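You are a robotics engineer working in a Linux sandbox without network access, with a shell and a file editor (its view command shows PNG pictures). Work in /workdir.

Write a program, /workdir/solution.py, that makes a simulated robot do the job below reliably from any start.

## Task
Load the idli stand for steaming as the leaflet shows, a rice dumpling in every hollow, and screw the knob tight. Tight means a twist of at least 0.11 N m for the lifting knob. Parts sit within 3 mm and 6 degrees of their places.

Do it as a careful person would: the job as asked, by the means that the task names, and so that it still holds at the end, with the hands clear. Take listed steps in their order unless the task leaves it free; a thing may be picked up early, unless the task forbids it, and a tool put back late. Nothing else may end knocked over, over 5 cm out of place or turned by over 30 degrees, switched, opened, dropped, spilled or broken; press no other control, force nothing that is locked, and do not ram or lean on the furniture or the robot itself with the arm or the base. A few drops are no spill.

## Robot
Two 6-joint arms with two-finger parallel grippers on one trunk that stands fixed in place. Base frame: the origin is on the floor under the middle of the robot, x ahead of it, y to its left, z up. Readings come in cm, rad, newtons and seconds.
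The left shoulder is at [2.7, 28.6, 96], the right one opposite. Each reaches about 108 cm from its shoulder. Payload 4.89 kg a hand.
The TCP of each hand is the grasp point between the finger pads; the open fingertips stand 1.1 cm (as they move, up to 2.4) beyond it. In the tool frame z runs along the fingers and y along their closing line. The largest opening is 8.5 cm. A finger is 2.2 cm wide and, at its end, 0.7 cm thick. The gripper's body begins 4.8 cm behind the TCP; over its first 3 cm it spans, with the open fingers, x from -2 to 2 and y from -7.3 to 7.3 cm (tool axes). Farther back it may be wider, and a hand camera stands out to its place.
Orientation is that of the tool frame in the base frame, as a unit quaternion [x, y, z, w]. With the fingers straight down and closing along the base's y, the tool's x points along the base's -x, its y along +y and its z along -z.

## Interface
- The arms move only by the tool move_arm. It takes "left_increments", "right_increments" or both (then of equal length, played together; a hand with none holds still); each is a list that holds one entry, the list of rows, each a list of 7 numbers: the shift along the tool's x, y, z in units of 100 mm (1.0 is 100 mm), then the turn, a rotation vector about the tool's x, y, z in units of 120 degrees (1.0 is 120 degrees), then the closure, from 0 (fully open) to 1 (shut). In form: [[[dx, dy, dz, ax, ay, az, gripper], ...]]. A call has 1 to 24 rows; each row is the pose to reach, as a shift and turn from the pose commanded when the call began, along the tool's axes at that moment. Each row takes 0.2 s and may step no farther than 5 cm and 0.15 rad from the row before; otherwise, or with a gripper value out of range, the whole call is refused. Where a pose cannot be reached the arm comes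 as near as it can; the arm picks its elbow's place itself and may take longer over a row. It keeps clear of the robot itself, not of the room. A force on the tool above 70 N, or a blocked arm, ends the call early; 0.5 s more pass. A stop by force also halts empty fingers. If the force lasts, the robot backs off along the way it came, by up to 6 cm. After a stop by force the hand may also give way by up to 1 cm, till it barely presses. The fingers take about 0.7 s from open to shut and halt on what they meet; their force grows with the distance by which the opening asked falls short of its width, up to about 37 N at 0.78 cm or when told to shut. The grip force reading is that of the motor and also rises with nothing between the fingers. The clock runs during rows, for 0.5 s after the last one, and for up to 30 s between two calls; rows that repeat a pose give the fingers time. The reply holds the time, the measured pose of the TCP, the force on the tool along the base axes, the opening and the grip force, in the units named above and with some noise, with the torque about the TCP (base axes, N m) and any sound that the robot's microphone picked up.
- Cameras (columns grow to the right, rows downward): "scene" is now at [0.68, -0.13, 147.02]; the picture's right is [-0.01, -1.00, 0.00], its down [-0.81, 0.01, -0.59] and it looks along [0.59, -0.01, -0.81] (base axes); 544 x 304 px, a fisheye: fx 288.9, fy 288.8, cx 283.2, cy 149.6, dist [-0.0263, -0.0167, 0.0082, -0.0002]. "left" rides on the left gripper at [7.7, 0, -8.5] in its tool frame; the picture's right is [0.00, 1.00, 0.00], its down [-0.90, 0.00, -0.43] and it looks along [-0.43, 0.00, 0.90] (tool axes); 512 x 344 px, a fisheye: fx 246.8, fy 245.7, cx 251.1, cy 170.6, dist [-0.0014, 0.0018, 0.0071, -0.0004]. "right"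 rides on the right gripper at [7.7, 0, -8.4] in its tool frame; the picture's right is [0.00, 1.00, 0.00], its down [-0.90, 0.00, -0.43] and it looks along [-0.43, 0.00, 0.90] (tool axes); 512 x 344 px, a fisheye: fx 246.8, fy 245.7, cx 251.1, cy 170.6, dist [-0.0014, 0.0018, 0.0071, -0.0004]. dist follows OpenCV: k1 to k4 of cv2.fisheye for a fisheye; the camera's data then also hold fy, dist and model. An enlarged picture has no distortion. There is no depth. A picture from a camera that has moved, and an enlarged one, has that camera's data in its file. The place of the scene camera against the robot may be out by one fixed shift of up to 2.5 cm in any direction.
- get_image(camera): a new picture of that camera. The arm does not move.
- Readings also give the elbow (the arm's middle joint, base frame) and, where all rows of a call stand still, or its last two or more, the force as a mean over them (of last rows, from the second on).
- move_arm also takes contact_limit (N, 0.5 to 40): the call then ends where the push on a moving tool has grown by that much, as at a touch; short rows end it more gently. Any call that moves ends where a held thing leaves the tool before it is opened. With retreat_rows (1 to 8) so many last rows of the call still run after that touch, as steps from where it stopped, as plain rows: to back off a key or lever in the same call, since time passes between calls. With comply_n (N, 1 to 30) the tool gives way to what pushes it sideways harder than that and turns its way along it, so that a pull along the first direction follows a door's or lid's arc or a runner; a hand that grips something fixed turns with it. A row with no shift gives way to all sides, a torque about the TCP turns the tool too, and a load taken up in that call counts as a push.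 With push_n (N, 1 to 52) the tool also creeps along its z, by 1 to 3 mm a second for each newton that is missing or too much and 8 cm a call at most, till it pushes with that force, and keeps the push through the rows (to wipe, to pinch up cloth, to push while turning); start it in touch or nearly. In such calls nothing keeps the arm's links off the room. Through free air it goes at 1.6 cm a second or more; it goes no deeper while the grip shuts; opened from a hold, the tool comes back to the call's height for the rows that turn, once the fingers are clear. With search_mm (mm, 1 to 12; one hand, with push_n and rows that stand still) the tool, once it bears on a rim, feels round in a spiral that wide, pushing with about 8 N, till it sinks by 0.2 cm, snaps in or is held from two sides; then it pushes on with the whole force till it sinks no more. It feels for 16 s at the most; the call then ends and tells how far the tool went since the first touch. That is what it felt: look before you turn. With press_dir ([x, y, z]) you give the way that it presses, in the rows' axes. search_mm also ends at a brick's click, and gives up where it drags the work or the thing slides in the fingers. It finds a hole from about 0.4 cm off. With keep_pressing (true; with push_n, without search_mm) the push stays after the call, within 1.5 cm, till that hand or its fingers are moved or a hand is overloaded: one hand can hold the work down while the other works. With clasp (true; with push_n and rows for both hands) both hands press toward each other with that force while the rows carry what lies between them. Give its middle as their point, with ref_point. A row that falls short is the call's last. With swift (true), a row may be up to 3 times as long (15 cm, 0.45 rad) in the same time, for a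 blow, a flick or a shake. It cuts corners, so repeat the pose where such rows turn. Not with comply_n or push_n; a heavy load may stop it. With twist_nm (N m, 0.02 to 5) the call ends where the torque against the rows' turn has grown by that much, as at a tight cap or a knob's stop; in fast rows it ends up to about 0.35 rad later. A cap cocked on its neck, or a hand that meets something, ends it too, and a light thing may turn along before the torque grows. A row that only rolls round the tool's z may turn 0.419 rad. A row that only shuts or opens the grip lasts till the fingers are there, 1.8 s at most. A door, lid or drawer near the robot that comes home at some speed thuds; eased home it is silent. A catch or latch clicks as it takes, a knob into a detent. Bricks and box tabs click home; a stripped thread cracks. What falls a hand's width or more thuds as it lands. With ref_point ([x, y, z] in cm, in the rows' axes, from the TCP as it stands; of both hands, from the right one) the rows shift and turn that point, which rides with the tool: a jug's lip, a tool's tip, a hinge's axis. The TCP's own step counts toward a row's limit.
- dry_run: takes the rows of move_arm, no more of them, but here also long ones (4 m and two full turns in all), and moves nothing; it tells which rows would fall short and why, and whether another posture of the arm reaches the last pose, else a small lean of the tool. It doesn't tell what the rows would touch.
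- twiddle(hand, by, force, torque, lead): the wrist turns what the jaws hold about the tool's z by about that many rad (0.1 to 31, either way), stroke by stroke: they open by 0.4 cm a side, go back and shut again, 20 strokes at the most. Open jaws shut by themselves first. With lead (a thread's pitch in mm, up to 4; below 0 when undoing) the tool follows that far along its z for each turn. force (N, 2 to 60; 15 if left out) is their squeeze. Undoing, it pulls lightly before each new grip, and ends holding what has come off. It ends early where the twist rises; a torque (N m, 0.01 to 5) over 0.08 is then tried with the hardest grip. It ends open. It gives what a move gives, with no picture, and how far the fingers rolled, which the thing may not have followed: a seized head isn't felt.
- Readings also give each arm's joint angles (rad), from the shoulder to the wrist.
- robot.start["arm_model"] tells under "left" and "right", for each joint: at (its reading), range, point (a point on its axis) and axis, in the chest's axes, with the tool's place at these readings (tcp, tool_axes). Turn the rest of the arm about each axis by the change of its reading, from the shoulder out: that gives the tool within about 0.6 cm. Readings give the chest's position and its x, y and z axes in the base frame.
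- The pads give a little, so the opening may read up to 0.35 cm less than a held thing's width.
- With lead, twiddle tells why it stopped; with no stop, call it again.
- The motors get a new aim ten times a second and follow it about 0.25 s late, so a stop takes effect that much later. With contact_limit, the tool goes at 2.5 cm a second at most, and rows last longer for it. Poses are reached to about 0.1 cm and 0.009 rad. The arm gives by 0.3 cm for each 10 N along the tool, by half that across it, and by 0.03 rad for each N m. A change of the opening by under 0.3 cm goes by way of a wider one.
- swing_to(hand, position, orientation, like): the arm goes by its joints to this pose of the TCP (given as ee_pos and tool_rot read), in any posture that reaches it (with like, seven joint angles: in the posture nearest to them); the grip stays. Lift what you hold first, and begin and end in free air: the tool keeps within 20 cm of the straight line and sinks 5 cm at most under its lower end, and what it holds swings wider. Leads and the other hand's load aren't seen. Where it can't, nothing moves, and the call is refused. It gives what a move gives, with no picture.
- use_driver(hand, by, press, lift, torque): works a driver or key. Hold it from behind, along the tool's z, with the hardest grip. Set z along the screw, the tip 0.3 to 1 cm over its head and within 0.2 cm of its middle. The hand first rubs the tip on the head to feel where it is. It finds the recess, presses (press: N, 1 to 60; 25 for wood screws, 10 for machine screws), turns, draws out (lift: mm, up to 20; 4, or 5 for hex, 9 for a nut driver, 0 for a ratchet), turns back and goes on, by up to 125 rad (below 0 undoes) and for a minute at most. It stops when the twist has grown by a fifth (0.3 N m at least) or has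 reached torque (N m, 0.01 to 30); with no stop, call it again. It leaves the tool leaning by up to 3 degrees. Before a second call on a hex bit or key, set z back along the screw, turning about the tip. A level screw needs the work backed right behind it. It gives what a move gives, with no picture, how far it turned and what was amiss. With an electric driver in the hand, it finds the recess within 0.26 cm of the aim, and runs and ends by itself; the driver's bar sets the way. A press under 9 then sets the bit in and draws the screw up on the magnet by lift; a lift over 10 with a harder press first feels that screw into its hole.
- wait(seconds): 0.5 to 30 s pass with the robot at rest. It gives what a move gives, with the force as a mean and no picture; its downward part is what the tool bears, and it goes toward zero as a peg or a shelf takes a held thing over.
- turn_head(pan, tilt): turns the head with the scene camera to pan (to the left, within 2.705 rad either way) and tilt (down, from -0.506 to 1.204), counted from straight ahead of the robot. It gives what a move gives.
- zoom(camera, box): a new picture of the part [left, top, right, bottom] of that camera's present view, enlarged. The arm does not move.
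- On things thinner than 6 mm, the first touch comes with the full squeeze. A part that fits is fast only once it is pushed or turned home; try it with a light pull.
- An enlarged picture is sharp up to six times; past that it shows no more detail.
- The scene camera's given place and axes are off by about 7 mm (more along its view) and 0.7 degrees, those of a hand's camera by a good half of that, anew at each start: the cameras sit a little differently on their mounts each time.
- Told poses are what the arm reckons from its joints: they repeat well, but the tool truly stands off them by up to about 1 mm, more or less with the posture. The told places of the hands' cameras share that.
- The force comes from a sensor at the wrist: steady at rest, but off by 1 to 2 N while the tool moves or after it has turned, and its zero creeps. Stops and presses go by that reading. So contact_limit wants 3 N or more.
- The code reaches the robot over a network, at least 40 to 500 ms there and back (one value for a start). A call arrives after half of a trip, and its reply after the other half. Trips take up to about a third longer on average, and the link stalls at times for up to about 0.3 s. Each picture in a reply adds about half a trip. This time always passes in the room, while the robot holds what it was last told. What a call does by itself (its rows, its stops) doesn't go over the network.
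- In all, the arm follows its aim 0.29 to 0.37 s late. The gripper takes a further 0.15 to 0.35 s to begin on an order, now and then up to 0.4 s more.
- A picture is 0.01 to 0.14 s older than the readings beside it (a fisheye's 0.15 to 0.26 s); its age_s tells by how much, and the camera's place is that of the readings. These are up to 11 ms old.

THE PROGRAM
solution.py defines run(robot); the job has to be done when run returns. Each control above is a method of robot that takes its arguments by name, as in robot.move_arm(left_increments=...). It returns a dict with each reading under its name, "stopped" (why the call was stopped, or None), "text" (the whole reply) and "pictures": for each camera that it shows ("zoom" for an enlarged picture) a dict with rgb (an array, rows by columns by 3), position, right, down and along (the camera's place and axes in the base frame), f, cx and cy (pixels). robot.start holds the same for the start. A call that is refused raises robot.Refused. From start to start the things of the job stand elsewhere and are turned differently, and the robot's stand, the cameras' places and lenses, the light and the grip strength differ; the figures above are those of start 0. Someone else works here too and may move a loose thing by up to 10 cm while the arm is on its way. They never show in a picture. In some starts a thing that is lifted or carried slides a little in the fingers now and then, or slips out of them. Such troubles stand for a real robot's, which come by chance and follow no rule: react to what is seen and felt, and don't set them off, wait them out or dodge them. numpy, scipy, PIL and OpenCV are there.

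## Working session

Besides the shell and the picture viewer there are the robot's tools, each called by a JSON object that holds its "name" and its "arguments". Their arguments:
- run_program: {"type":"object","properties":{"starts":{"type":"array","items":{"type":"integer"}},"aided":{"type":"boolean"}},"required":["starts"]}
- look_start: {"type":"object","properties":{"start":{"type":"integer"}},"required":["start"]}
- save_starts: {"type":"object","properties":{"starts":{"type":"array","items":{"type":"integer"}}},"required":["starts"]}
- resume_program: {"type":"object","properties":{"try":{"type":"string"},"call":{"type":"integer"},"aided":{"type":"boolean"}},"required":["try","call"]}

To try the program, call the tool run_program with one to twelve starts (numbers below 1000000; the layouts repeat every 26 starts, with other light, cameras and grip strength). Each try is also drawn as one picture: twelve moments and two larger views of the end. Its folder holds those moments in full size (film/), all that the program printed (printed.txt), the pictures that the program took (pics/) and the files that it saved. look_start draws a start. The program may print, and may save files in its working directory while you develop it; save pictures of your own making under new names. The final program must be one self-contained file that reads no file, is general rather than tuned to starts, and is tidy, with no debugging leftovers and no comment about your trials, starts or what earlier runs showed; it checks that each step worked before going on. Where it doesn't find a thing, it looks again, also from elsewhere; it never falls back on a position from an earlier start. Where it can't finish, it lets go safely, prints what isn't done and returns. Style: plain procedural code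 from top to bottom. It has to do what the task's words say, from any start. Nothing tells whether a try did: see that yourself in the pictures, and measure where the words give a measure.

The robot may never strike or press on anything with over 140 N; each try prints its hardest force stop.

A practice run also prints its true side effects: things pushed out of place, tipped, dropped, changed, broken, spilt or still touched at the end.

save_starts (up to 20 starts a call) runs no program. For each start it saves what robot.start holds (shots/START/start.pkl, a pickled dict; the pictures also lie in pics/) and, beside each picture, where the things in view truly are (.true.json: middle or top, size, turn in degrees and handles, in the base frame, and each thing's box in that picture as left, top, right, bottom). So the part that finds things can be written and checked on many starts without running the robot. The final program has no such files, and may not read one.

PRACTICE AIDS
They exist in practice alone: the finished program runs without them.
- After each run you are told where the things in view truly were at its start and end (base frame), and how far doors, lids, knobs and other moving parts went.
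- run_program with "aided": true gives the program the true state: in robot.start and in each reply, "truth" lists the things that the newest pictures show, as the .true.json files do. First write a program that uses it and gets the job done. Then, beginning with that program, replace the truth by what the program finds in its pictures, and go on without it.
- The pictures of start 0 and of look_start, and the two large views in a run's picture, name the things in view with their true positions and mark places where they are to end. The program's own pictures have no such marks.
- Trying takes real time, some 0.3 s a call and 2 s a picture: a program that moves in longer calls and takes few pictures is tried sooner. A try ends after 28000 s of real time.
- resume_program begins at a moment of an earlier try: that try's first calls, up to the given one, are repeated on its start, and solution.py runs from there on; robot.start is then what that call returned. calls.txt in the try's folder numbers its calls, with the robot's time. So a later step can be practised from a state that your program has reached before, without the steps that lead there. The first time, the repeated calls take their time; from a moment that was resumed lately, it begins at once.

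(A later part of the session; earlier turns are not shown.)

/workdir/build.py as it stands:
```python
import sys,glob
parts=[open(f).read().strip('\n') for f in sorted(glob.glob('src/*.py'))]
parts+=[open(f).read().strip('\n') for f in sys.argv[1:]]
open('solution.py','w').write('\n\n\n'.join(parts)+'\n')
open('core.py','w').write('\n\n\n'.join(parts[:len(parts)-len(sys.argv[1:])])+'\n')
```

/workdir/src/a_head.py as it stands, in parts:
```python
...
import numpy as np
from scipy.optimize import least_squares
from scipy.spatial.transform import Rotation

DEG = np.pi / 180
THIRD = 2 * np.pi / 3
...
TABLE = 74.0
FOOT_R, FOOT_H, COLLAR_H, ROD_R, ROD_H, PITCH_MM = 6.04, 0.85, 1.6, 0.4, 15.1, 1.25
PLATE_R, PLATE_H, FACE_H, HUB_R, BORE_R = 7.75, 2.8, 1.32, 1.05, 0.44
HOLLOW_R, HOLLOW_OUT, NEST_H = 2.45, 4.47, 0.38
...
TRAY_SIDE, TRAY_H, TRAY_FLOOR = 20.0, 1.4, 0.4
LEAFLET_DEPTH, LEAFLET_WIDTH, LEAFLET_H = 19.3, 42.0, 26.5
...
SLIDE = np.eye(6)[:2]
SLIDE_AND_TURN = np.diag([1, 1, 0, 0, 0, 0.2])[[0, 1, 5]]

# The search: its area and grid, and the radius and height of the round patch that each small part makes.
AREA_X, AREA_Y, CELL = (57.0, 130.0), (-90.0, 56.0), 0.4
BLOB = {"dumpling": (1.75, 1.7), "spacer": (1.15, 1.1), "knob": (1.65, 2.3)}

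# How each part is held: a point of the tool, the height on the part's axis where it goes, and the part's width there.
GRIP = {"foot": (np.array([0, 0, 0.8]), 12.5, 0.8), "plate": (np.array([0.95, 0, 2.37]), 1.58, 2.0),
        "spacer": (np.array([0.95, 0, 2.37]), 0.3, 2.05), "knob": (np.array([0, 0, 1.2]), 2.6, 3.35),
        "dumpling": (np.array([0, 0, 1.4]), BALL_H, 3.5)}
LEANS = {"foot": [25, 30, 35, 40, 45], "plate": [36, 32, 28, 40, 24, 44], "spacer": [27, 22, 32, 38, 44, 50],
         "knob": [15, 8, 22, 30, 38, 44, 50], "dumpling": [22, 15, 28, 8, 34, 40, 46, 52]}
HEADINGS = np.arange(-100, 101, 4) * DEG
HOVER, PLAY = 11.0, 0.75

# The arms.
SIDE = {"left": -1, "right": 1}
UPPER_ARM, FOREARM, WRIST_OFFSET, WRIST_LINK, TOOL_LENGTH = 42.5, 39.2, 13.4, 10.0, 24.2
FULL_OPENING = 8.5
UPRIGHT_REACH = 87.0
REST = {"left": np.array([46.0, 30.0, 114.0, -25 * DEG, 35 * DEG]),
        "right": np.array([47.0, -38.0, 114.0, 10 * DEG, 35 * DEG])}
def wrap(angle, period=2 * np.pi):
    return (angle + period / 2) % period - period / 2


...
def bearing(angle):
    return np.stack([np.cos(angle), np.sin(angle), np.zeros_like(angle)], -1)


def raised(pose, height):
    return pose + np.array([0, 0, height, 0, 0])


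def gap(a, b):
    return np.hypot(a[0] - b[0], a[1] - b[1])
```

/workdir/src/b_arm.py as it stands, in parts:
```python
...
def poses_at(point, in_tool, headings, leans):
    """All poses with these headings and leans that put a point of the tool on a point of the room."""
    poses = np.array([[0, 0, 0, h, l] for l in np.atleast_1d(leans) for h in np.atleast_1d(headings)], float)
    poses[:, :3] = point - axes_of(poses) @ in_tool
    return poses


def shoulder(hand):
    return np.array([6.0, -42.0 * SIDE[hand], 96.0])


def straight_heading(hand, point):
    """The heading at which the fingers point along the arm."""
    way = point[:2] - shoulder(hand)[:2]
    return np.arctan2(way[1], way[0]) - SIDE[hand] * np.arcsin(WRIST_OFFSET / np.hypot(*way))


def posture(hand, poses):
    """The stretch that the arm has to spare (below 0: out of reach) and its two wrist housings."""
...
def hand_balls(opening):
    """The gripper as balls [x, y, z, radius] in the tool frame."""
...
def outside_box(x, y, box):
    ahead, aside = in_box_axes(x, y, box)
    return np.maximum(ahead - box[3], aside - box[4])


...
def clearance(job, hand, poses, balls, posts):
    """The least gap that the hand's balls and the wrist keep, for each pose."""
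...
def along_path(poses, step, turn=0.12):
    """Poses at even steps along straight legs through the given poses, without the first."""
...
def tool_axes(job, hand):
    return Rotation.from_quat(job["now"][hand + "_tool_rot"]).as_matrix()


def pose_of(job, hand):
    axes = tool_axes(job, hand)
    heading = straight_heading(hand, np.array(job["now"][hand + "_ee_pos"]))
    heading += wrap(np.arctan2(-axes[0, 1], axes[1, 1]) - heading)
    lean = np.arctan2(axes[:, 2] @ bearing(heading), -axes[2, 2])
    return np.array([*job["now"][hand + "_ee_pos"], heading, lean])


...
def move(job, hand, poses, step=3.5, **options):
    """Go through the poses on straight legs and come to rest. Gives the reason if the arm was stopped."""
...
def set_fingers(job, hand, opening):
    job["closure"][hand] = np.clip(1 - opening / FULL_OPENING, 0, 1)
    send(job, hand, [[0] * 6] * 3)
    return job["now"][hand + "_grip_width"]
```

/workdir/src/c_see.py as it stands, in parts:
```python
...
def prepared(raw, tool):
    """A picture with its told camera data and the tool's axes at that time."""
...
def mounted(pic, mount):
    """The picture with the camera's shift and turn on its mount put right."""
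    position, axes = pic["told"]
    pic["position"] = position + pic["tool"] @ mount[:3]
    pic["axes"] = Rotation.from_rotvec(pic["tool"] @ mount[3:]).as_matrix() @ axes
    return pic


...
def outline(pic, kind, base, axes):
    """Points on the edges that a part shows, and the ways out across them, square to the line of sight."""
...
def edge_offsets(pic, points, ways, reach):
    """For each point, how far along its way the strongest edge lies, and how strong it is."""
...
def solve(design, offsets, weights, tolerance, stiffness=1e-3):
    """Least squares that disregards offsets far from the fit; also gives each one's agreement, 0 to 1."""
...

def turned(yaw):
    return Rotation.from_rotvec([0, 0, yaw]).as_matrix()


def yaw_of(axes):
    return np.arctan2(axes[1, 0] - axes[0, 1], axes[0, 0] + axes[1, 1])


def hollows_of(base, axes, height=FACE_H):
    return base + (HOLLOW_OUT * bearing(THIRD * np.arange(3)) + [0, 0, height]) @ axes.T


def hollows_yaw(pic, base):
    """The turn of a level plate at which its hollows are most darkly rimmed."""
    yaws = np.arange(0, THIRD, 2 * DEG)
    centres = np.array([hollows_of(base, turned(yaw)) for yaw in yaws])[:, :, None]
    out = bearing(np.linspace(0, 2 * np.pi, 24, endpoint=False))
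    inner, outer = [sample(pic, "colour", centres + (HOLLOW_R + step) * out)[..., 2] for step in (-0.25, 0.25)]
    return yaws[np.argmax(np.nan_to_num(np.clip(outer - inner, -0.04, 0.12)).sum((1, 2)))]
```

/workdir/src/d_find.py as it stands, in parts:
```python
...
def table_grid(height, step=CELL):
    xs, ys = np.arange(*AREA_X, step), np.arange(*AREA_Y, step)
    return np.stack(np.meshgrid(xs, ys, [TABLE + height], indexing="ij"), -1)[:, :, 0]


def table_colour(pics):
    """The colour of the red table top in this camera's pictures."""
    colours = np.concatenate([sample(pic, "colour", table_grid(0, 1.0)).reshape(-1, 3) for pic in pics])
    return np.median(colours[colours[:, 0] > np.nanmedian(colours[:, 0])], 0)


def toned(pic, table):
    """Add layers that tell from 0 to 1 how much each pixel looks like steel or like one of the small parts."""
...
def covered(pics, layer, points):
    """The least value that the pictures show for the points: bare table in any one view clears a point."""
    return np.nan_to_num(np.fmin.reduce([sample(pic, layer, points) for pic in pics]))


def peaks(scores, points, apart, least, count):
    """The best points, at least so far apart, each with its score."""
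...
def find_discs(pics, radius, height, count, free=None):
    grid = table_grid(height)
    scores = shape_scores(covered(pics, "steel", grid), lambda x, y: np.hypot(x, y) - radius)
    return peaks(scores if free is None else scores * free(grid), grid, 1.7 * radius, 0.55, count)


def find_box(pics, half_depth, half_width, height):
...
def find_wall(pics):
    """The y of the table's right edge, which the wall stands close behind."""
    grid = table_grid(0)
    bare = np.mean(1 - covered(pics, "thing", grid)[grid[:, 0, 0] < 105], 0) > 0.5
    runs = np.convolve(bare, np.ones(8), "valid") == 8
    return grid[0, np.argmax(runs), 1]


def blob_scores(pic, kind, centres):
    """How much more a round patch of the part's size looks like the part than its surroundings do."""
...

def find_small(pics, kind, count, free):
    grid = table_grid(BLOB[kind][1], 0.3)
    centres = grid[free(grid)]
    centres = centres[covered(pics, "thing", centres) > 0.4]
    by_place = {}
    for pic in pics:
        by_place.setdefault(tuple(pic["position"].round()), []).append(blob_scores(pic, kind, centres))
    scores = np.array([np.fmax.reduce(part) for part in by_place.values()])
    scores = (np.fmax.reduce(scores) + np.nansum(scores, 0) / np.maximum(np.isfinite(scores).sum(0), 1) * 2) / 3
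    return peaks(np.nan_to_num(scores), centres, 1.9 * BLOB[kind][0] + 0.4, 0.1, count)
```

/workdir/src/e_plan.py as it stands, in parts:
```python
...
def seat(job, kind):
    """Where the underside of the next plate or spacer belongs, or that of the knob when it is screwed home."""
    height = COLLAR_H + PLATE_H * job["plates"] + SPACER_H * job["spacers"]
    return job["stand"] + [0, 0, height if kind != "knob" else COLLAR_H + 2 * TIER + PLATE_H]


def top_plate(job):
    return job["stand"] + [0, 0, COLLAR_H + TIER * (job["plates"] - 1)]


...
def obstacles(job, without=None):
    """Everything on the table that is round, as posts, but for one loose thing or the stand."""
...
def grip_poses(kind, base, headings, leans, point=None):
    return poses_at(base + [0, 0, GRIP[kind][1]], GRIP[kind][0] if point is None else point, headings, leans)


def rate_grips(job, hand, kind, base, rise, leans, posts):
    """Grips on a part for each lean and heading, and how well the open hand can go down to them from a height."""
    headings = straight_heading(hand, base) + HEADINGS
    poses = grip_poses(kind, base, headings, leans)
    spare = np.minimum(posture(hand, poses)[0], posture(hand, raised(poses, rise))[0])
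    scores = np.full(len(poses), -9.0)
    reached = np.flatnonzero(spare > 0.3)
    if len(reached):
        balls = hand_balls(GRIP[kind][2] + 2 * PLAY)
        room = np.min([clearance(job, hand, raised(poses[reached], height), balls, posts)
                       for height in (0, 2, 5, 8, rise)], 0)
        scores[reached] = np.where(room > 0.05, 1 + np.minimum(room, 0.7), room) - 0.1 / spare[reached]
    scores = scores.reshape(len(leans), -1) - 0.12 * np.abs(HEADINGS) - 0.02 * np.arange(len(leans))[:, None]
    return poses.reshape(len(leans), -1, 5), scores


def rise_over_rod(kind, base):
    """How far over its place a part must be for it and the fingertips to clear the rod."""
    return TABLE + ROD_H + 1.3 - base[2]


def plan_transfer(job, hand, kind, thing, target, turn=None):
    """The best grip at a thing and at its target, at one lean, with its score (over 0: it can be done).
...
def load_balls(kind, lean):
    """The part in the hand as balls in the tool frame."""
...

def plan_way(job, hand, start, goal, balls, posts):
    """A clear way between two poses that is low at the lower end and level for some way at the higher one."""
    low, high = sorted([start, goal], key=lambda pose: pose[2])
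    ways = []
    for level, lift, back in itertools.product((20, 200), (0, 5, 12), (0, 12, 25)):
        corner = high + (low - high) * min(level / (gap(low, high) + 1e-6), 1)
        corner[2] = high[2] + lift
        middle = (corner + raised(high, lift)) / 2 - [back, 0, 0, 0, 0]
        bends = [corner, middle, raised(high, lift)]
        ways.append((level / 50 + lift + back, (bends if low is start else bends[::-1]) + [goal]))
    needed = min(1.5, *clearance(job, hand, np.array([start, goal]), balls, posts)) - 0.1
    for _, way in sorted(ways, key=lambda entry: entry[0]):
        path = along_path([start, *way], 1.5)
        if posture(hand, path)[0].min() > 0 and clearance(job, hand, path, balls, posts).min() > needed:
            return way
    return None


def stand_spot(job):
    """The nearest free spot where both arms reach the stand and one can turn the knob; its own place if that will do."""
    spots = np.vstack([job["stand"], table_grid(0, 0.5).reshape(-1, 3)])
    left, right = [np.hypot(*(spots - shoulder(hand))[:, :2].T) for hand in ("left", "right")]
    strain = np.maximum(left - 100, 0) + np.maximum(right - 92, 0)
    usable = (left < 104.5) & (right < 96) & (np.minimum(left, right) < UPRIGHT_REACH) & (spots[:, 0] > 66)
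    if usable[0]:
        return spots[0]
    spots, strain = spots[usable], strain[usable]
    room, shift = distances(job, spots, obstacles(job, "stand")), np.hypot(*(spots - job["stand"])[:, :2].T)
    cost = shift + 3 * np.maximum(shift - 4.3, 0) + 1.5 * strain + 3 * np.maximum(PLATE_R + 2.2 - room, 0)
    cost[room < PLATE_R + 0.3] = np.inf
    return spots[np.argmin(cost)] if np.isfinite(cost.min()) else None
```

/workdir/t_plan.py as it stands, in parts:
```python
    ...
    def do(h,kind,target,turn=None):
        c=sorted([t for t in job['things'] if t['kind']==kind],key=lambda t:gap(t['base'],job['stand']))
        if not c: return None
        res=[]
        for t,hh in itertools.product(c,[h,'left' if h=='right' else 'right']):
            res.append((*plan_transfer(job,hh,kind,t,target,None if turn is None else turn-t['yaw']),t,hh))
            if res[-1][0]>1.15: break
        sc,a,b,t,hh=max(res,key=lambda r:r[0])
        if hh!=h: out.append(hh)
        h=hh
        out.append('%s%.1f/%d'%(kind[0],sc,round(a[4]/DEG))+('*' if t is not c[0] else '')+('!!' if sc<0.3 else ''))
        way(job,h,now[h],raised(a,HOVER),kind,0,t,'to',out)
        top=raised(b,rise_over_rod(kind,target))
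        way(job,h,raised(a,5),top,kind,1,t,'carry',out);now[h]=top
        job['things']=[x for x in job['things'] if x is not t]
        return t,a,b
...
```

```bash
cd /workdir && python3 - <<'E'
s=open('src/a_head.py').read()
s=s.replace('''BLOB = {''','''SURVEY_BOXES = {"left": [[190, 10, 380, 200], [50, 65, 240, 255]],
                "right": [[62, 12, 252, 202], [185, 25, 375, 215], [300, 45, 490, 235]]}
COUNT = {"plate": 3, "dumpling": 9, "spacer": 2, "knob": 1}
BLOB = {''').replace('AREA_X, AREA_Y, CELL = (57.0, 130.0)','AREA_X, AREA_Y, CELL = (57.0, 134.0)')
s=s.replace('FULL_OPENING = 8.5\n','FULL_OPENING = 8.5\nCAMERA = np.array([7.7, 0, -8.5])\n')
s=s.replace('from scipy.optimize import least_squares\n','')
open('src/a_head.py','w').write(s)

s=open('src/e_plan.py').read()
s=s.replace('''    scores = scores.reshape(len(leans), -1) - 0.12 * np.abs(HEADINGS) - 0.02 * np.arange(len(leans))[:, None]
    return poses.reshape(len(leans), -1, 5), scores
''','''    dislike = 0.02 * np.arange(len(leans)) + np.maximum(leans - 38 * DEG, 0)
    return poses.reshape(len(leans), -1, 5), scores.reshape(len(leans), -1) - 0.12 * np.abs(HEADINGS) - dislike[:, None]
''')
a=s.index('def plan_way');b=s.index('def stand_spot')
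s=s[:a]+'''def plan_way(job, hand, start, goal, balls, posts):
    """A clear way between two poses. By choice it is low at the lower end and level for some way at the higher one."""
    low, high = sorted([start, goal], key=lambda pose: pose[2])
    corner = high + (low - high) * min(20 / (gap(low, high) + 1e-6), 1)
    corner[2] = high[2]
    bends = np.array([corner, (corner + high) / 2][::1 if low is start else -1])
    needed = min(1.5, *clearance(job, hand, np.array([start, goal]), balls, posts)) - 0.1
    chance = np.random.default_rng(0)
    for spread in np.linspace(0, 1, 600):
        way = bends + spread * (chance.normal(size=(2, 5)) * [12, 12, 7, 0.4, 0.15] + [-8, 0, 3, 0, 0])
        path = along_path([start, *way, goal], 1.5)
        if (way[:, 2].min() >= low[2] and way[:, 0].min() > 40 and posture(hand, path)[0].min() > 0
                and clearance(job, hand, path, balls, posts).min() > needed):
            return [*way, goal]
    return None


'''+s[b:]
open('src/e_plan.py','w').write(s)
s=open('t_plan.py').read()
s=s.replace('if res[-1][0]>1.15: break','if res[-1][0]>1.45 or hh!=h and max(r[0] for r in res)>1.0: break')
open('t_plan.py','w').write(s)
E
cat > src/f_work.py <<'E'
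# ---------------------------------------------------------------- looking

def look(job, hand, box=None):
    robot = job["robot"]
    reply = robot.get_image(camera=hand) if box is None else robot.zoom(camera=hand, box=box)
    pic = mounted(prepared(reply["pictures"][hand if box is None else "zoom"], tool_axes(job, hand)), job["mount"][hand])
    return toned(pic, job["table"][hand]) if hand in job["table"] else pic


def travel(job, hand, goal):
    """Take the hand and its load to a pose on a clear way. Gives the reason if it was stopped."""
    start, balls = pose_of(job, hand), hand_balls(job["now"][hand + "_grip_width"])
    if gap(start, goal) < 0.3 and np.abs(start - goal)[2:].max() < 0.2:
        return None
    if job["held"]:
        balls = np.vstack([balls, load_balls(job["held"], goal[4])])
    way = plan_way(job, hand, start, goal, balls, obstacles(job, "stand" if job["held"] == "foot" else None))
    if way is None:
        raise RuntimeError(f"there is no clear way for the {hand} hand")
    return move(job, hand, way)


def take_over(job, hand):
    """Make room for this hand, and go by its own measure of the stand."""
    travel(job, OTHER[hand], REST[OTHER[hand]])
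    job["stand"] = job["axis"].get(hand, job["stand"])


def stand_is_at(job, base):
    shift = (base - job["stand"]) * [1, 1, 0]
    job["stand"] = job["stand"] + shift
    job["axis"] = {hand: axis + shift for hand, axis in job["axis"].items()}


def plate_pose(pic, base):
    """The place, axes and quality of a level plate that lies near base."""
    base = fit(pic, "rim", base, np.eye(3), SLIDE)[0]
    return fit(pic, "plate", base, turned(hollows_yaw(pic, base)), SLIDE_AND_TURN, (0.45, 0.3, 0.3))


def take_stock(job, pics):
    """Note where the stand, the loose parts and the obstacles are."""
    job["wall"] = find_wall(pics)
    job["leaflet"] = find_box(pics, LEAFLET_DEPTH / 2, LEAFLET_WIDTH / 2, 0)
    job["tray"] = find_box(pics, TRAY_SIDE / 2, TRAY_SIDE / 2, 1.0)
    if job["plates"]:
        found = find_discs(pics, PLATE_R, top_plate(job)[2] - TABLE + FACE_H, 1,
                           lambda points: np.hypot(*np.moveaxis(points - job["stand"], -1, 0)[:2]) < 12)
    else:
        found = find_discs(pics, FOOT_R, FOOT_H, 1)
    if found and gap(found[0][0], job["stand"]) > 1:
        stand_is_at(job, found[0][0])
    job["things"] = []

    def free(points):
        x, y = points[..., 0], points[..., 1]
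        clear = (y > job["wall"] + 1) & (x > 59) & (x < 120)
        if job["leaflet"] is not None:
            clear &= outside_box(x - 8, y, np.add(job["leaflet"], [0, 0, 0, 8, 0])) > 0.8
        for centre in [thing["base"] for thing in job["things"] if thing["kind"] == "plate"]:
            clear &= np.hypot(x - centre[0], y - centre[1]) > PLATE_R
        return clear & (np.hypot(x - job["stand"][0], y - job["stand"][1]) > FOOT_R + 0.5)

    for centre, _ in find_discs(pics, PLATE_R, FACE_H, job["loose"]["plate"], free):
        base, axes, _ = max((plate_pose(pic, centre - [0, 0, FACE_H]) for pic in pics), key=lambda pose: pose[2])
        job["things"].append({"kind": "plate", "base": base, "yaw": yaw_of(axes)})
    for kind in BLOB:
        grid = on_support(job, table_grid(0, 0.3))
        for base in find_small(pics, kind, grid[free(grid) & (grid[..., 1] < 32)], job["loose"][kind]):
            job["things"].append({"kind": kind, "base": base})
    return bool(found)


def survey_pictures(job):
    pics = {}
    for hand in SIDE:
        travel(job, hand, REST[hand])
    for hand in SIDE:
        if job["closure"][hand]:
            set_fingers(job, hand, FULL_OPENING)
        pics[hand] = [look(job, hand, box) for box in SURVEY_BOXES[hand]]
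        job["table"].setdefault(hand, table_colour(pics[hand]))
    return [toned(pic, job["table"][hand]) for hand in SIDE for pic in pics[hand]]


def survey(job):
    return take_stock(job, survey_pictures(job))


def viewpoint(job, hand, target, aside, lean, slant, height):
    """A pose for the camera to see a target from that height, slant and side, or as near to that as it can."""
    balls, posts = hand_balls(FULL_OPENING), obstacles(job)
    for easing in np.linspace(0, 1, 21):
        heading = straight_heading(hand, target) + aside * (1 - easing)
        eye = target + [0, 0, height] - bearing(heading) * height * np.tan(slant + easing * (55 * DEG - slant))
        pose = poses_at(eye, CAMERA, heading, lean + easing * (40 * DEG - lean))
        if posture(hand, pose)[0][0] > 1 and clearance(job, hand, pose, balls, posts)[0] > 2:
            break
    return pose[0]


def calibrate(job, hand):
    """Find how the hand's camera sits on its mount, and the stand's axis, from views of the foot from several sides."""
    take_over(job, hand)
    pics = []
    for number in range(16):
        aside, lean, slant, height = CALIBRATION_VIEWS[number % len(CALIBRATION_VIEWS)]
        travel(job, hand, viewpoint(job, hand, job["stand"], aside * DEG, lean * DEG, slant * DEG, height))
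        pic = look(job, hand)
        found = find_discs([pic], FOOT_R, FOOT_H, 1)
        if not found:
            survey(job)
        elif gap(found[0][0], job["stand"]) > 2:
            stand_is_at(job, found[0][0])
            pics = []
        else:
            pics = pics[1 - len(CALIBRATION_VIEWS):] + [pic]
        if len(pics) == len(CALIBRATION_VIEWS):
            mount, base, quality = fit_mount(pics, job["stand"])
            if quality > 0.6:
                job["mount"][hand], job["axis"][hand], job["stand"] = mount, base, base
                return
    raise RuntimeError("the stand's foot could not be measured")


def measure(job, pic, thing):
    """Set a loose thing's place from a close picture. Gives how far it was off, or None if it is not there."""
    kind, expected = thing["kind"], thing["base"]
    if kind == "plate":
        base, axes, quality = plate_pose(pic, expected)
        if quality > 0.4:
            thing["yaw"] = yaw_of(axes)
    else:
        around = np.stack(np.meshgrid(*[np.arange(-2, 2.01, 0.125)] * 2, [0]), -1).reshape(-1, 3)
        found = find_small([pic], kind, on_support(job, expected + around), 1)
        if not found:
            return None
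        base, _, quality = fit(pic, kind, found[0], np.eye(3), SLIDE, (0.3, 0.3) if kind == "spacer" else (0.6, 0.4, 0.3))
    if quality < 0.4:
        return None
    thing["base"] = base
    return gap(base, expected)


def check_stand(job, pic):
    """Look for the stand where it was. Gives the top plate's place and axes, or None if it has been moved."""
    if job["plates"]:
        base, axes, quality = fit(pic, "plate", top_plate(job), turned(job["yaw"]), ROCK)
    else:
        base, axes, quality = fit(pic, "foot", job["stand"], np.eye(3), SLIDE)
    if quality < 0.15 or gap(base, job["stand"]) > 0.6:
        return None
    job["yaw"] = yaw_of(axes)
    return base, axes


# ---------------------------------------------------------------- handling

def opening_for(kind):
    return GRIP[kind][2] + 2 * PLAY


def holding(job, hand, kind):
    return abs(job["now"][hand + "_grip_width"] - GRIP[kind][2]) < 0.35


def let_go(job, hand, pose):
    """Open the fingers a little and draw the hand straight up to a pose."""
    set_fingers(job, hand, opening_for(job["held"]) - 0.3)
    job["held"] = None
    move(job, hand, [pose])


def take_hold(job, hand, kind, pose):
    """Go down gently to a grip from above it and shut the fingers. If that fails, the hand comes back up empty."""
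    start = pose_of(job, hand)
    job["held"] = kind
    if not (move(job, hand, [raised(pose, 4)]) or move(job, hand, [pose], step=1, contact_limit=5)):
        set_fingers(job, hand, GRIP[kind][2] - (0.6 if kind == "dumpling" else 1.5))
        if holding(job, hand, kind):
            return True
    let_go(job, hand, start)
    return False


def lower(job, hand, pose):
    """Let the load down till it bears on something. Gives how far over the pose that was."""
    move(job, hand, [raised(pose, -0.4)], step=1, contact_limit=6)
    return pose_of(job, hand)[2] - pose[2]


def choose(job, kind, target, yaw):
    """The hand, the thing and the two grips for the next part; things near the stand go first."""
    things = sorted((thing for thing in job["things"] if thing["kind"] == kind),
                    key=lambda thing: gap(thing["base"], job["stand"]))
    plans = []
    for thing in things:
        for hand in ("left", "right") if kind == "plate" else ("right", "left"):
            turn = None if yaw is None else yaw - thing["yaw"]
            plans.append((*plan_transfer(job, hand, kind, thing, target, turn), hand, thing))
            if plans[-1][0] > 1.45:
                break
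        if max(plan[0] for plan in plans) > 1:
            break
    best = max(plans, key=lambda plan: plan[0], default=[0])
    return best[1:] if best[0] > 0 else None


def fetch(job, kind, target, yaw=None):
    """Pick up a part for a place on the stand. Gives the hand, and the heading and lean to put it there with."""
    for _ in range(6):
        plan = choose(job, kind, target(), yaw)
        if plan is None:
            survey(job)
            continue
        pick, put, hand, thing = plan
        take_over(job, hand)
        set_fingers(job, hand, opening_for(kind))
        travel(job, hand, raised(pick, HOVER))
        off = measure(job, look(job, hand), thing)
        if off is None:
            survey(job)
        elif off < 0.5:
            pick = grip_poses(kind, thing["base"], pick[3], pick[4])[0]
            if yaw is not None and abs(wrap(yaw - thing["yaw"] - put[3] + pick[3], THIRD)) < 5 * DEG:
                put[3] += wrap(yaw - thing["yaw"] - put[3] + pick[3], THIRD)
            if take_hold(job, hand, kind, pick):
                job["things"] = [other for other in job["things"] if other is not thing]
                if not move(job, hand, [raised(pick, 5)]) and holding(job, hand, kind):
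                    return hand, put[3], put[4], thing.get("yaw", 0) + put[3] - pick[3]
                let_go(job, hand, raised(pick, HOVER))
                survey(job)
    raise RuntimeError(f"no {kind} could be picked up")


def bring_over(job, hand, kind, target, heading, lean):
    """Carry the load over its place on the stand and look there. Gives what check_stand does, or None if it is lost."""
    pose = raised(grip_poses(kind, target(), heading, lean)[0], rise_over_rod(kind, target()))
    if travel(job, hand, pose) or not holding(job, hand, kind):
        return None
    seen = check_stand(job, look(job, hand))
    if seen is None:
        raise RuntimeError("the stand has moved")
    return seen


def thread(job, kind, yaw=None):
    """Put a plate, a spacer or the knob on the rod. Gives the hand that did it."""
    def target():
        return seat(job, kind) + [0, 0, THREAD_H * (kind == "knob")]

    for _ in range(4):
        hand, heading, lean, new_yaw = fetch(job, kind, target, yaw)
        if bring_over(job, hand, kind, target, heading, lean) is None:
            let_go(job, hand, pose_of(job, hand))
            survey(job)
            continue
        top, pose = pose_of(job, hand), grip_poses(kind, target(), heading, lean)[0]
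        short = lower(job, hand, pose)
        if short > 0.3:
            raise RuntimeError(f"the {kind} did not go on the rod")
        let_go(job, hand, top)
        job["loose"][kind] -= 1
        if kind == "plate":
            job["plates"], job["filled"], job["yaw"] = job["plates"] + 1, set(), new_yaw
        job["spacers"] += kind == "spacer"
        check_stand(job, look(job, hand))
        return hand
    raise RuntimeError(f"the {kind} could not be brought to the stand")


def fill_hollow(job, number):
    def target():
        return hollows_of(top_plate(job), turned(job["yaw"]), NEST_H + DROP)[number]

    for _ in range(4):
        hand, heading, lean, _ = fetch(job, "dumpling", target)
        seen = bring_over(job, hand, "dumpling", target, heading, lean)
        if seen is None:
            let_go(job, hand, pose_of(job, hand))
            survey(job)
            continue
        top = pose_of(job, hand)
        pose = grip_poses("dumpling", hollows_of(*seen, NEST_H + DROP)[number], heading, lean)[0]
        move(job, hand, [pose + [0, 0, top[2] - pose[2], 0, 0]])
        move(job, hand, [pose], step=1, contact_limit=4)
        let_go(job, hand, top)
        job["loose"]["dumpling"] -= 1
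        job["filled"].add(number)
        check_stand(job, look(job, hand))
        return
    raise RuntimeError("a hollow could not be filled")


def shift_stand(job):
    """Set the empty stand a little nearer if the arms could not work on it where it is."""
    spot = stand_spot(job)
    if spot is None:
        raise RuntimeError("there is no free place for the stand within reach")
    if gap(spot, job["stand"]) == 0:
        return
    hand = "right"
    take_over(job, hand)
    leans, posts = np.array(LEANS["foot"]) * DEG, obstacles(job, "stand")
    picks, here = rate_grips(job, hand, "foot", job["stand"], 5, leans, posts)
    puts, there = rate_grips(job, hand, "foot", spot, 5, leans, posts)
    best = np.unravel_index(np.argmax(np.minimum(here, there)), here.shape)
    pick, put = picks[best], picks[best] + [*(spot - job["stand"]), 0, 0]
    set_fingers(job, hand, opening_for("foot"))
    travel(job, hand, raised(pick, 7))
    if check_stand(job, look(job, hand)) and take_hold(job, hand, "foot", pick):
        move(job, hand, [raised(pick, 1.2), raised(put, 1.2)], step=0.6)
        lower(job, hand, put)
        let_go(job, hand, raised(put, 7))
        stand_is_at(job, spot)


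def screw_knob(job):
    knob = seat(job, "knob") + [0, 0, THREAD_H + 3.7 - GRIP["knob"][1] - GRIP["knob"][0][2]]
    plans = [(hand, *rate_grips(job, hand, "knob", knob, 4.5, np.zeros(1), obstacles(job))) for hand in SIDE]
    hand, poses, scores = max(plans, key=lambda plan: plan[2].max())
    take_over(job, hand)
    pose = poses[0, np.argmax(scores)]
    pose[:2] = job["stand"][:2]
    set_fingers(job, hand, opening_for("knob"))
    travel(job, hand, raised(pose, 4.5))
    move(job, hand, [pose], step=1, contact_limit=5)
    for _ in range(6):
        job["now"] = job["robot"].twiddle(hand=hand, by=14, force=15, torque=KNOB_TORQUE, lead=PITCH_MM)
        if job["now"]["stopped"] and "twist" in job["now"]["stopped"]:
            break
    job["closure"][hand] = 1 - opening_for("knob") / FULL_OPENING
    move(job, hand, [raised(pose_of(job, hand), 5)])


def load_stand(job):
    for hand in SIDE:
        move(job, hand, [raised(pose_of(job, hand), 5), REST[hand]])
    if not survey(job):
        raise RuntimeError("the stand was not found")
    calibrate(job, "right")
    survey(job)
    shift_stand(job)
    job["axis"] = {}
    calibrate(job, "right")
    calibrate(job, "left")
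    survey(job)
    for tier in range(3):
        thread(job, "plate", job["yaw"] if tier else None)
        hollows = hollows_of(top_plate(job), turned(job["yaw"]))
        for number in np.argsort([-gap(hollow, shoulder("right")) for hollow in hollows]):
            fill_hollow(job, number)
        thread(job, "spacer" if tier < 2 else "knob")
    screw_knob(job)


def run(robot):
    job = {"robot": robot, "now": robot.start, "closure": {"left": 0, "right": 0}, "held": None,
           "mount": {hand: np.zeros(6) for hand in SIDE}, "table": {}, "axis": {},
           "wall": -68.0, "leaflet": None, "tray": None, "things": [], "loose": dict(COUNT),
           "stand": np.array([200, 0, TABLE]), "plates": 0, "spacers": 0, "filled": set(), "yaw": 0.0}
    try:
        load_stand(job)
    except RuntimeError as trouble:
        print("Not finished:", trouble)
        return
    for hand in SIDE:
        travel(job, hand, REST[hand])
E
python3 - <<'E'
s=open('/workdir/src/a_head.py').read()
s=s.replace('SIDE = {"left": -1, "right": 1}\n','SIDE = {"left": -1, "right": 1}\nOTHER = {"left": "right", "right": "left"}\n')
s=s.replace('HOVER, PLAY = 11.0, 0.75\n','HOVER, PLAY, DROP, THREAD_H, KNOB_TORQUE = 11.0, 0.75, 0.45, 0.7, 0.19\n')
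s=s.replace('''[[0, 1, 5]]
''','''[[0, 1, 5]]
ROCK = np.diag([0.3, 0.3, 0.1, 0.05, 0.05, 0.2])

# Views for calibrating a hand's camera: heading and lean of the hand, slant of the line of sight, camera height.
CALIBRATION_VIEWS = [(-70, 20, 35, 26), (0, 35, 48, 23), (70, 20, 35, 26), (0, 10, 33, 36)]
''')
open('/workdir/src/a_head.py','w').write(s)
s=open('/workdir/src/c_see.py').read()
s=s.replace('''def turned(yaw):''','''def fit_mount(pics, base):
    """The camera's shift and turn on its mount and the foot's place that agree best with all the pictures."""
    mount = np.zeros(6)
    for reach in (1.6, 0.9, 0.5, 0.4, 0.4):
        design, offsets, strengths = [], [], []
        for pic in pics:
            points, ways = outline(mounted(pic, mount), "foot", base, np.eye(3))
            levers = np.cross(points - pic["position"], ways) / 40
            design.append(np.column_stack([-ways @ pic["tool"], -levers @ pic["tool"], ways[:, :2], np.ones(len(ways))]))
            offset, strength = edge_offsets(pic, points, ways, reach)
            offsets.append(offset)
            strengths.append(strength)
        weights = np.minimum(np.concatenate(strengths) / 1.5, 1)
        change, agree = solve(np.vstack(design), np.concatenate(offsets), weights, 0.03 + reach / 5, 0.003)
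        mount, base = mount + change[:6] / [1, 1, 1, 40, 40, 40], base + [*change[6:8], 0]
    return mount, base, (agree * (weights > 0.25)).reshape(len(pics), -1).mean(1).min()


def turned(yaw):''')
open('/workdir/src/c_see.py','w').write(s)
s=open('/workdir/src/d_find.py').read()
a=s.index('def find_small')
s=s[:a]+'''def on_support(job, points):
    """The points set down on the table, or on the tray's floor where they are over it."""
    points = points.copy()
    points[..., 2] = TABLE
    if job["tray"] is not None:
        points[..., 2] += TRAY_FLOOR * (outside_box(points[..., 0], points[..., 1], job["tray"]) < -0.5)
    return points


def find_small(pics, kind, bases, count):
    """The likeliest of these places for so many small parts of a kind."""
    bases = bases[covered(pics, "thing", bases + [0, 0, BLOB[kind][1]]) > 0.4]
    if not (len(bases) and count):
        return []
    by_place = {}
    for pic in pics:
        scores = blob_scores(pic, kind, bases + [0, 0, BLOB[kind][1]])
        by_place.setdefault(tuple(pic["position"].round()), []).append(scores)
    scores = np.array([np.fmax.reduce(part) for part in by_place.values()])
    mean = np.nansum(scores, 0) / np.maximum(np.isfinite(scores).sum(0), 1)
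    scores = np.nan_to_num(np.fmax.reduce(scores) + 2 * mean) / 3
    return [base for base, _ in peaks(scores, bases, 1.9 * BLOB[kind][0] + 0.2, 0.2, count)]
'''
open('/workdir/src/d_find.py','w').write(s)
E
cat > dev_trace.py <<'E'
import pickle,sys
LOG=[];TRUTH=[[]]
def _fmt(v):
    if isinstance(v,np.ndarray):
        if v.shape==(5,): return '[%.1f %.1f %.2f h%.0f l%.0f]'%(*v[:3],*(v[3:]/DEG))
        if v.shape==(3,3): return '(yaw %.1f tilt %.1f)'%(yaw_of(v)/DEG,np.arccos(min(v[2,2],1))/DEG)
        return str(np.round(v,2))
    if isinstance(v,(float,np.floating)): return '%.2f'%v
    if isinstance(v,dict): return _fmt(v['base']) if 'base' in v else ''
    if isinstance(v,(tuple,list)): return ' '.join(filter(None,map(_fmt,v)))[:160]
    if callable(v): return ''
    return str(v)[:110]
JOB=[None]
def _trace(name,only=None):
    if name not in globals(): return
    f=globals()[name]
    def g(*a,**k):
        if isinstance(a[0],dict) and 'robot' in a[0]: JOB[0]=a[0]
        r=f(*a,**k)
        if only is None or only(r): print('%6.1f #%d'%(JOB[0]['now']['time'],ROBOT[0].n),name,_fmt([x for x in a if not isinstance(x,list)]),'->',_fmt(r))
        return r
    globals()[name]=g
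for n in 'take_stock measure check_stand take_hold lower choose fit_mount stand_is_at held_offset filled_hollows locate_stand'.split(): _trace(n)
for n in ('send',): _trace(n,lambda r:r)
_fit=fit
def fit(*a,**k):
    r=_fit(*a,**k);QUAL[0]=r[2];return r
QUAL=[0]
ROBOT=[None]
class Spy:
    def __init__(s,r): s.r=r;s.n=0;s.start=r.start;s.Refused=r.Refused
    def __getattr__(s,name):
        f=getattr(s.r,name)
        def g(**k):
            r=f(**k);s.n+=1
            if name=='twiddle': print('   twiddle',r['stopped'],r.get('fingers rolled'),r[k['hand']+'_ee_pos'],r[k['hand']+'_ft_torque'],r[k['hand']+'_wrist_force'])
            if r.get('sound') or 'sound' in r['text']: print('   SOUND',[l for l in r['text'].split('\n') if 'sound' in l])
            if name in('get_image','zoom'):
                j=JOB[0];p={a:b for a,b in list(r['pictures'].values())[0].items() if a!='rgb'}
                fr=sys._getframe(2);T=r.get('truth') or []
                LOG.append(dict(tag=fr.f_code.co_name,n=s.n,cam=k['camera'],pic=p,truth=T,
                    now={a:b for a,b in j['now'].items() if a not in('pictures','text','truth','arm_model')},
                    job=pickle.loads(pickle.dumps({a:b for a,b in j.items() if a not in('robot','now')}))))
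                st=[t for t in T if t['name']=='stand foot']
                if st and j['plates'] and name=='get_image':
                    c=np.array(st[0]['centre']);on=[t for t in T if gap(t['centre'],c)<8 and t['centre'][2]>top_plate(j)[2] and t is not st[0]]
                    if on and not j['held']: print('      true:',c[:2],*['| %s r%.1f z%.1f y%d t%d'%(t['name'].split()[1][:2],gap(t['centre'],c),t['centre'][2],t['yaw']-90 if 'plate' in t['name'] else np.degrees(np.arctan2(*(np.array(t['centre'])-c)[1::-1])),t['tilt']) for t in on])
            return r
        return g
_run=run
def run(robot):
    ROBOT[0]=Spy(robot)
    _ls=load_stand
    def ls(job): JOB[0]=job;_ls(job)
    globals()['load_stand']=ls
    try: _run(ROBOT[0])
    finally:
        pickle.dump(LOG,open('log.pkl','wb'));print('\n'*40)
E
python3 build.py dev_trace.py; (python3 t_plan.py $(seq 0 2 25) > /tmp/a.txt &  python3 t_plan.py $(seq 1 2 25) > /tmp/b.txt; wait); sort -n /tmp/a.txt /tmp/b.txt | sed -E 's/[pdsk]1\.[5-7]\/(15|22|27|28|36) /./g' | grep -v '^[0-9]* \.*[0-9]s'
```

```text
1 shift 3.2 [-3.1  0.9] ....s1.6/32 ..........1s
6 .left ..............1s
7 shift 1.7 [-1.7 -0.2] .left .............k1.6/30 2s
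8 shift 4.1 [-3.6 -2. ] ..............k1.6/38 1s
9 ..............left k1.4/38 1s
10 .left d1.4/40 .........d1.6/34 ...1s
13 ......d1.4/22 .d1.4/46 ......1s
14 .........s1.6/38 ....k1.6/30 1s
15 shift 1.9 [-1.9 -0.1] .left d1.5/34 .............1s
16 ..............k0.8/50 3s
17 shift 3.6 [-3.4 -1.3] p1.5/40 ....p1.5/40 ....p1.5/40 ....1s
19 .......d1.4/22 .......1s
20 shift 4.5 [-1.8 -4.1] .left d1.5/40 ......d1.6/34 ......1s
21 .d1.2/8 .............1s
22 shift 2.7 [-1.8  2. ] .left .....d1.0/22 .......k1.6/30 1s
23 shift 1.5 [-1.4 -0.5] ...............1s
24 ..............left k1.4/38 2s
25 ....s1.6/38 ..........1s
```

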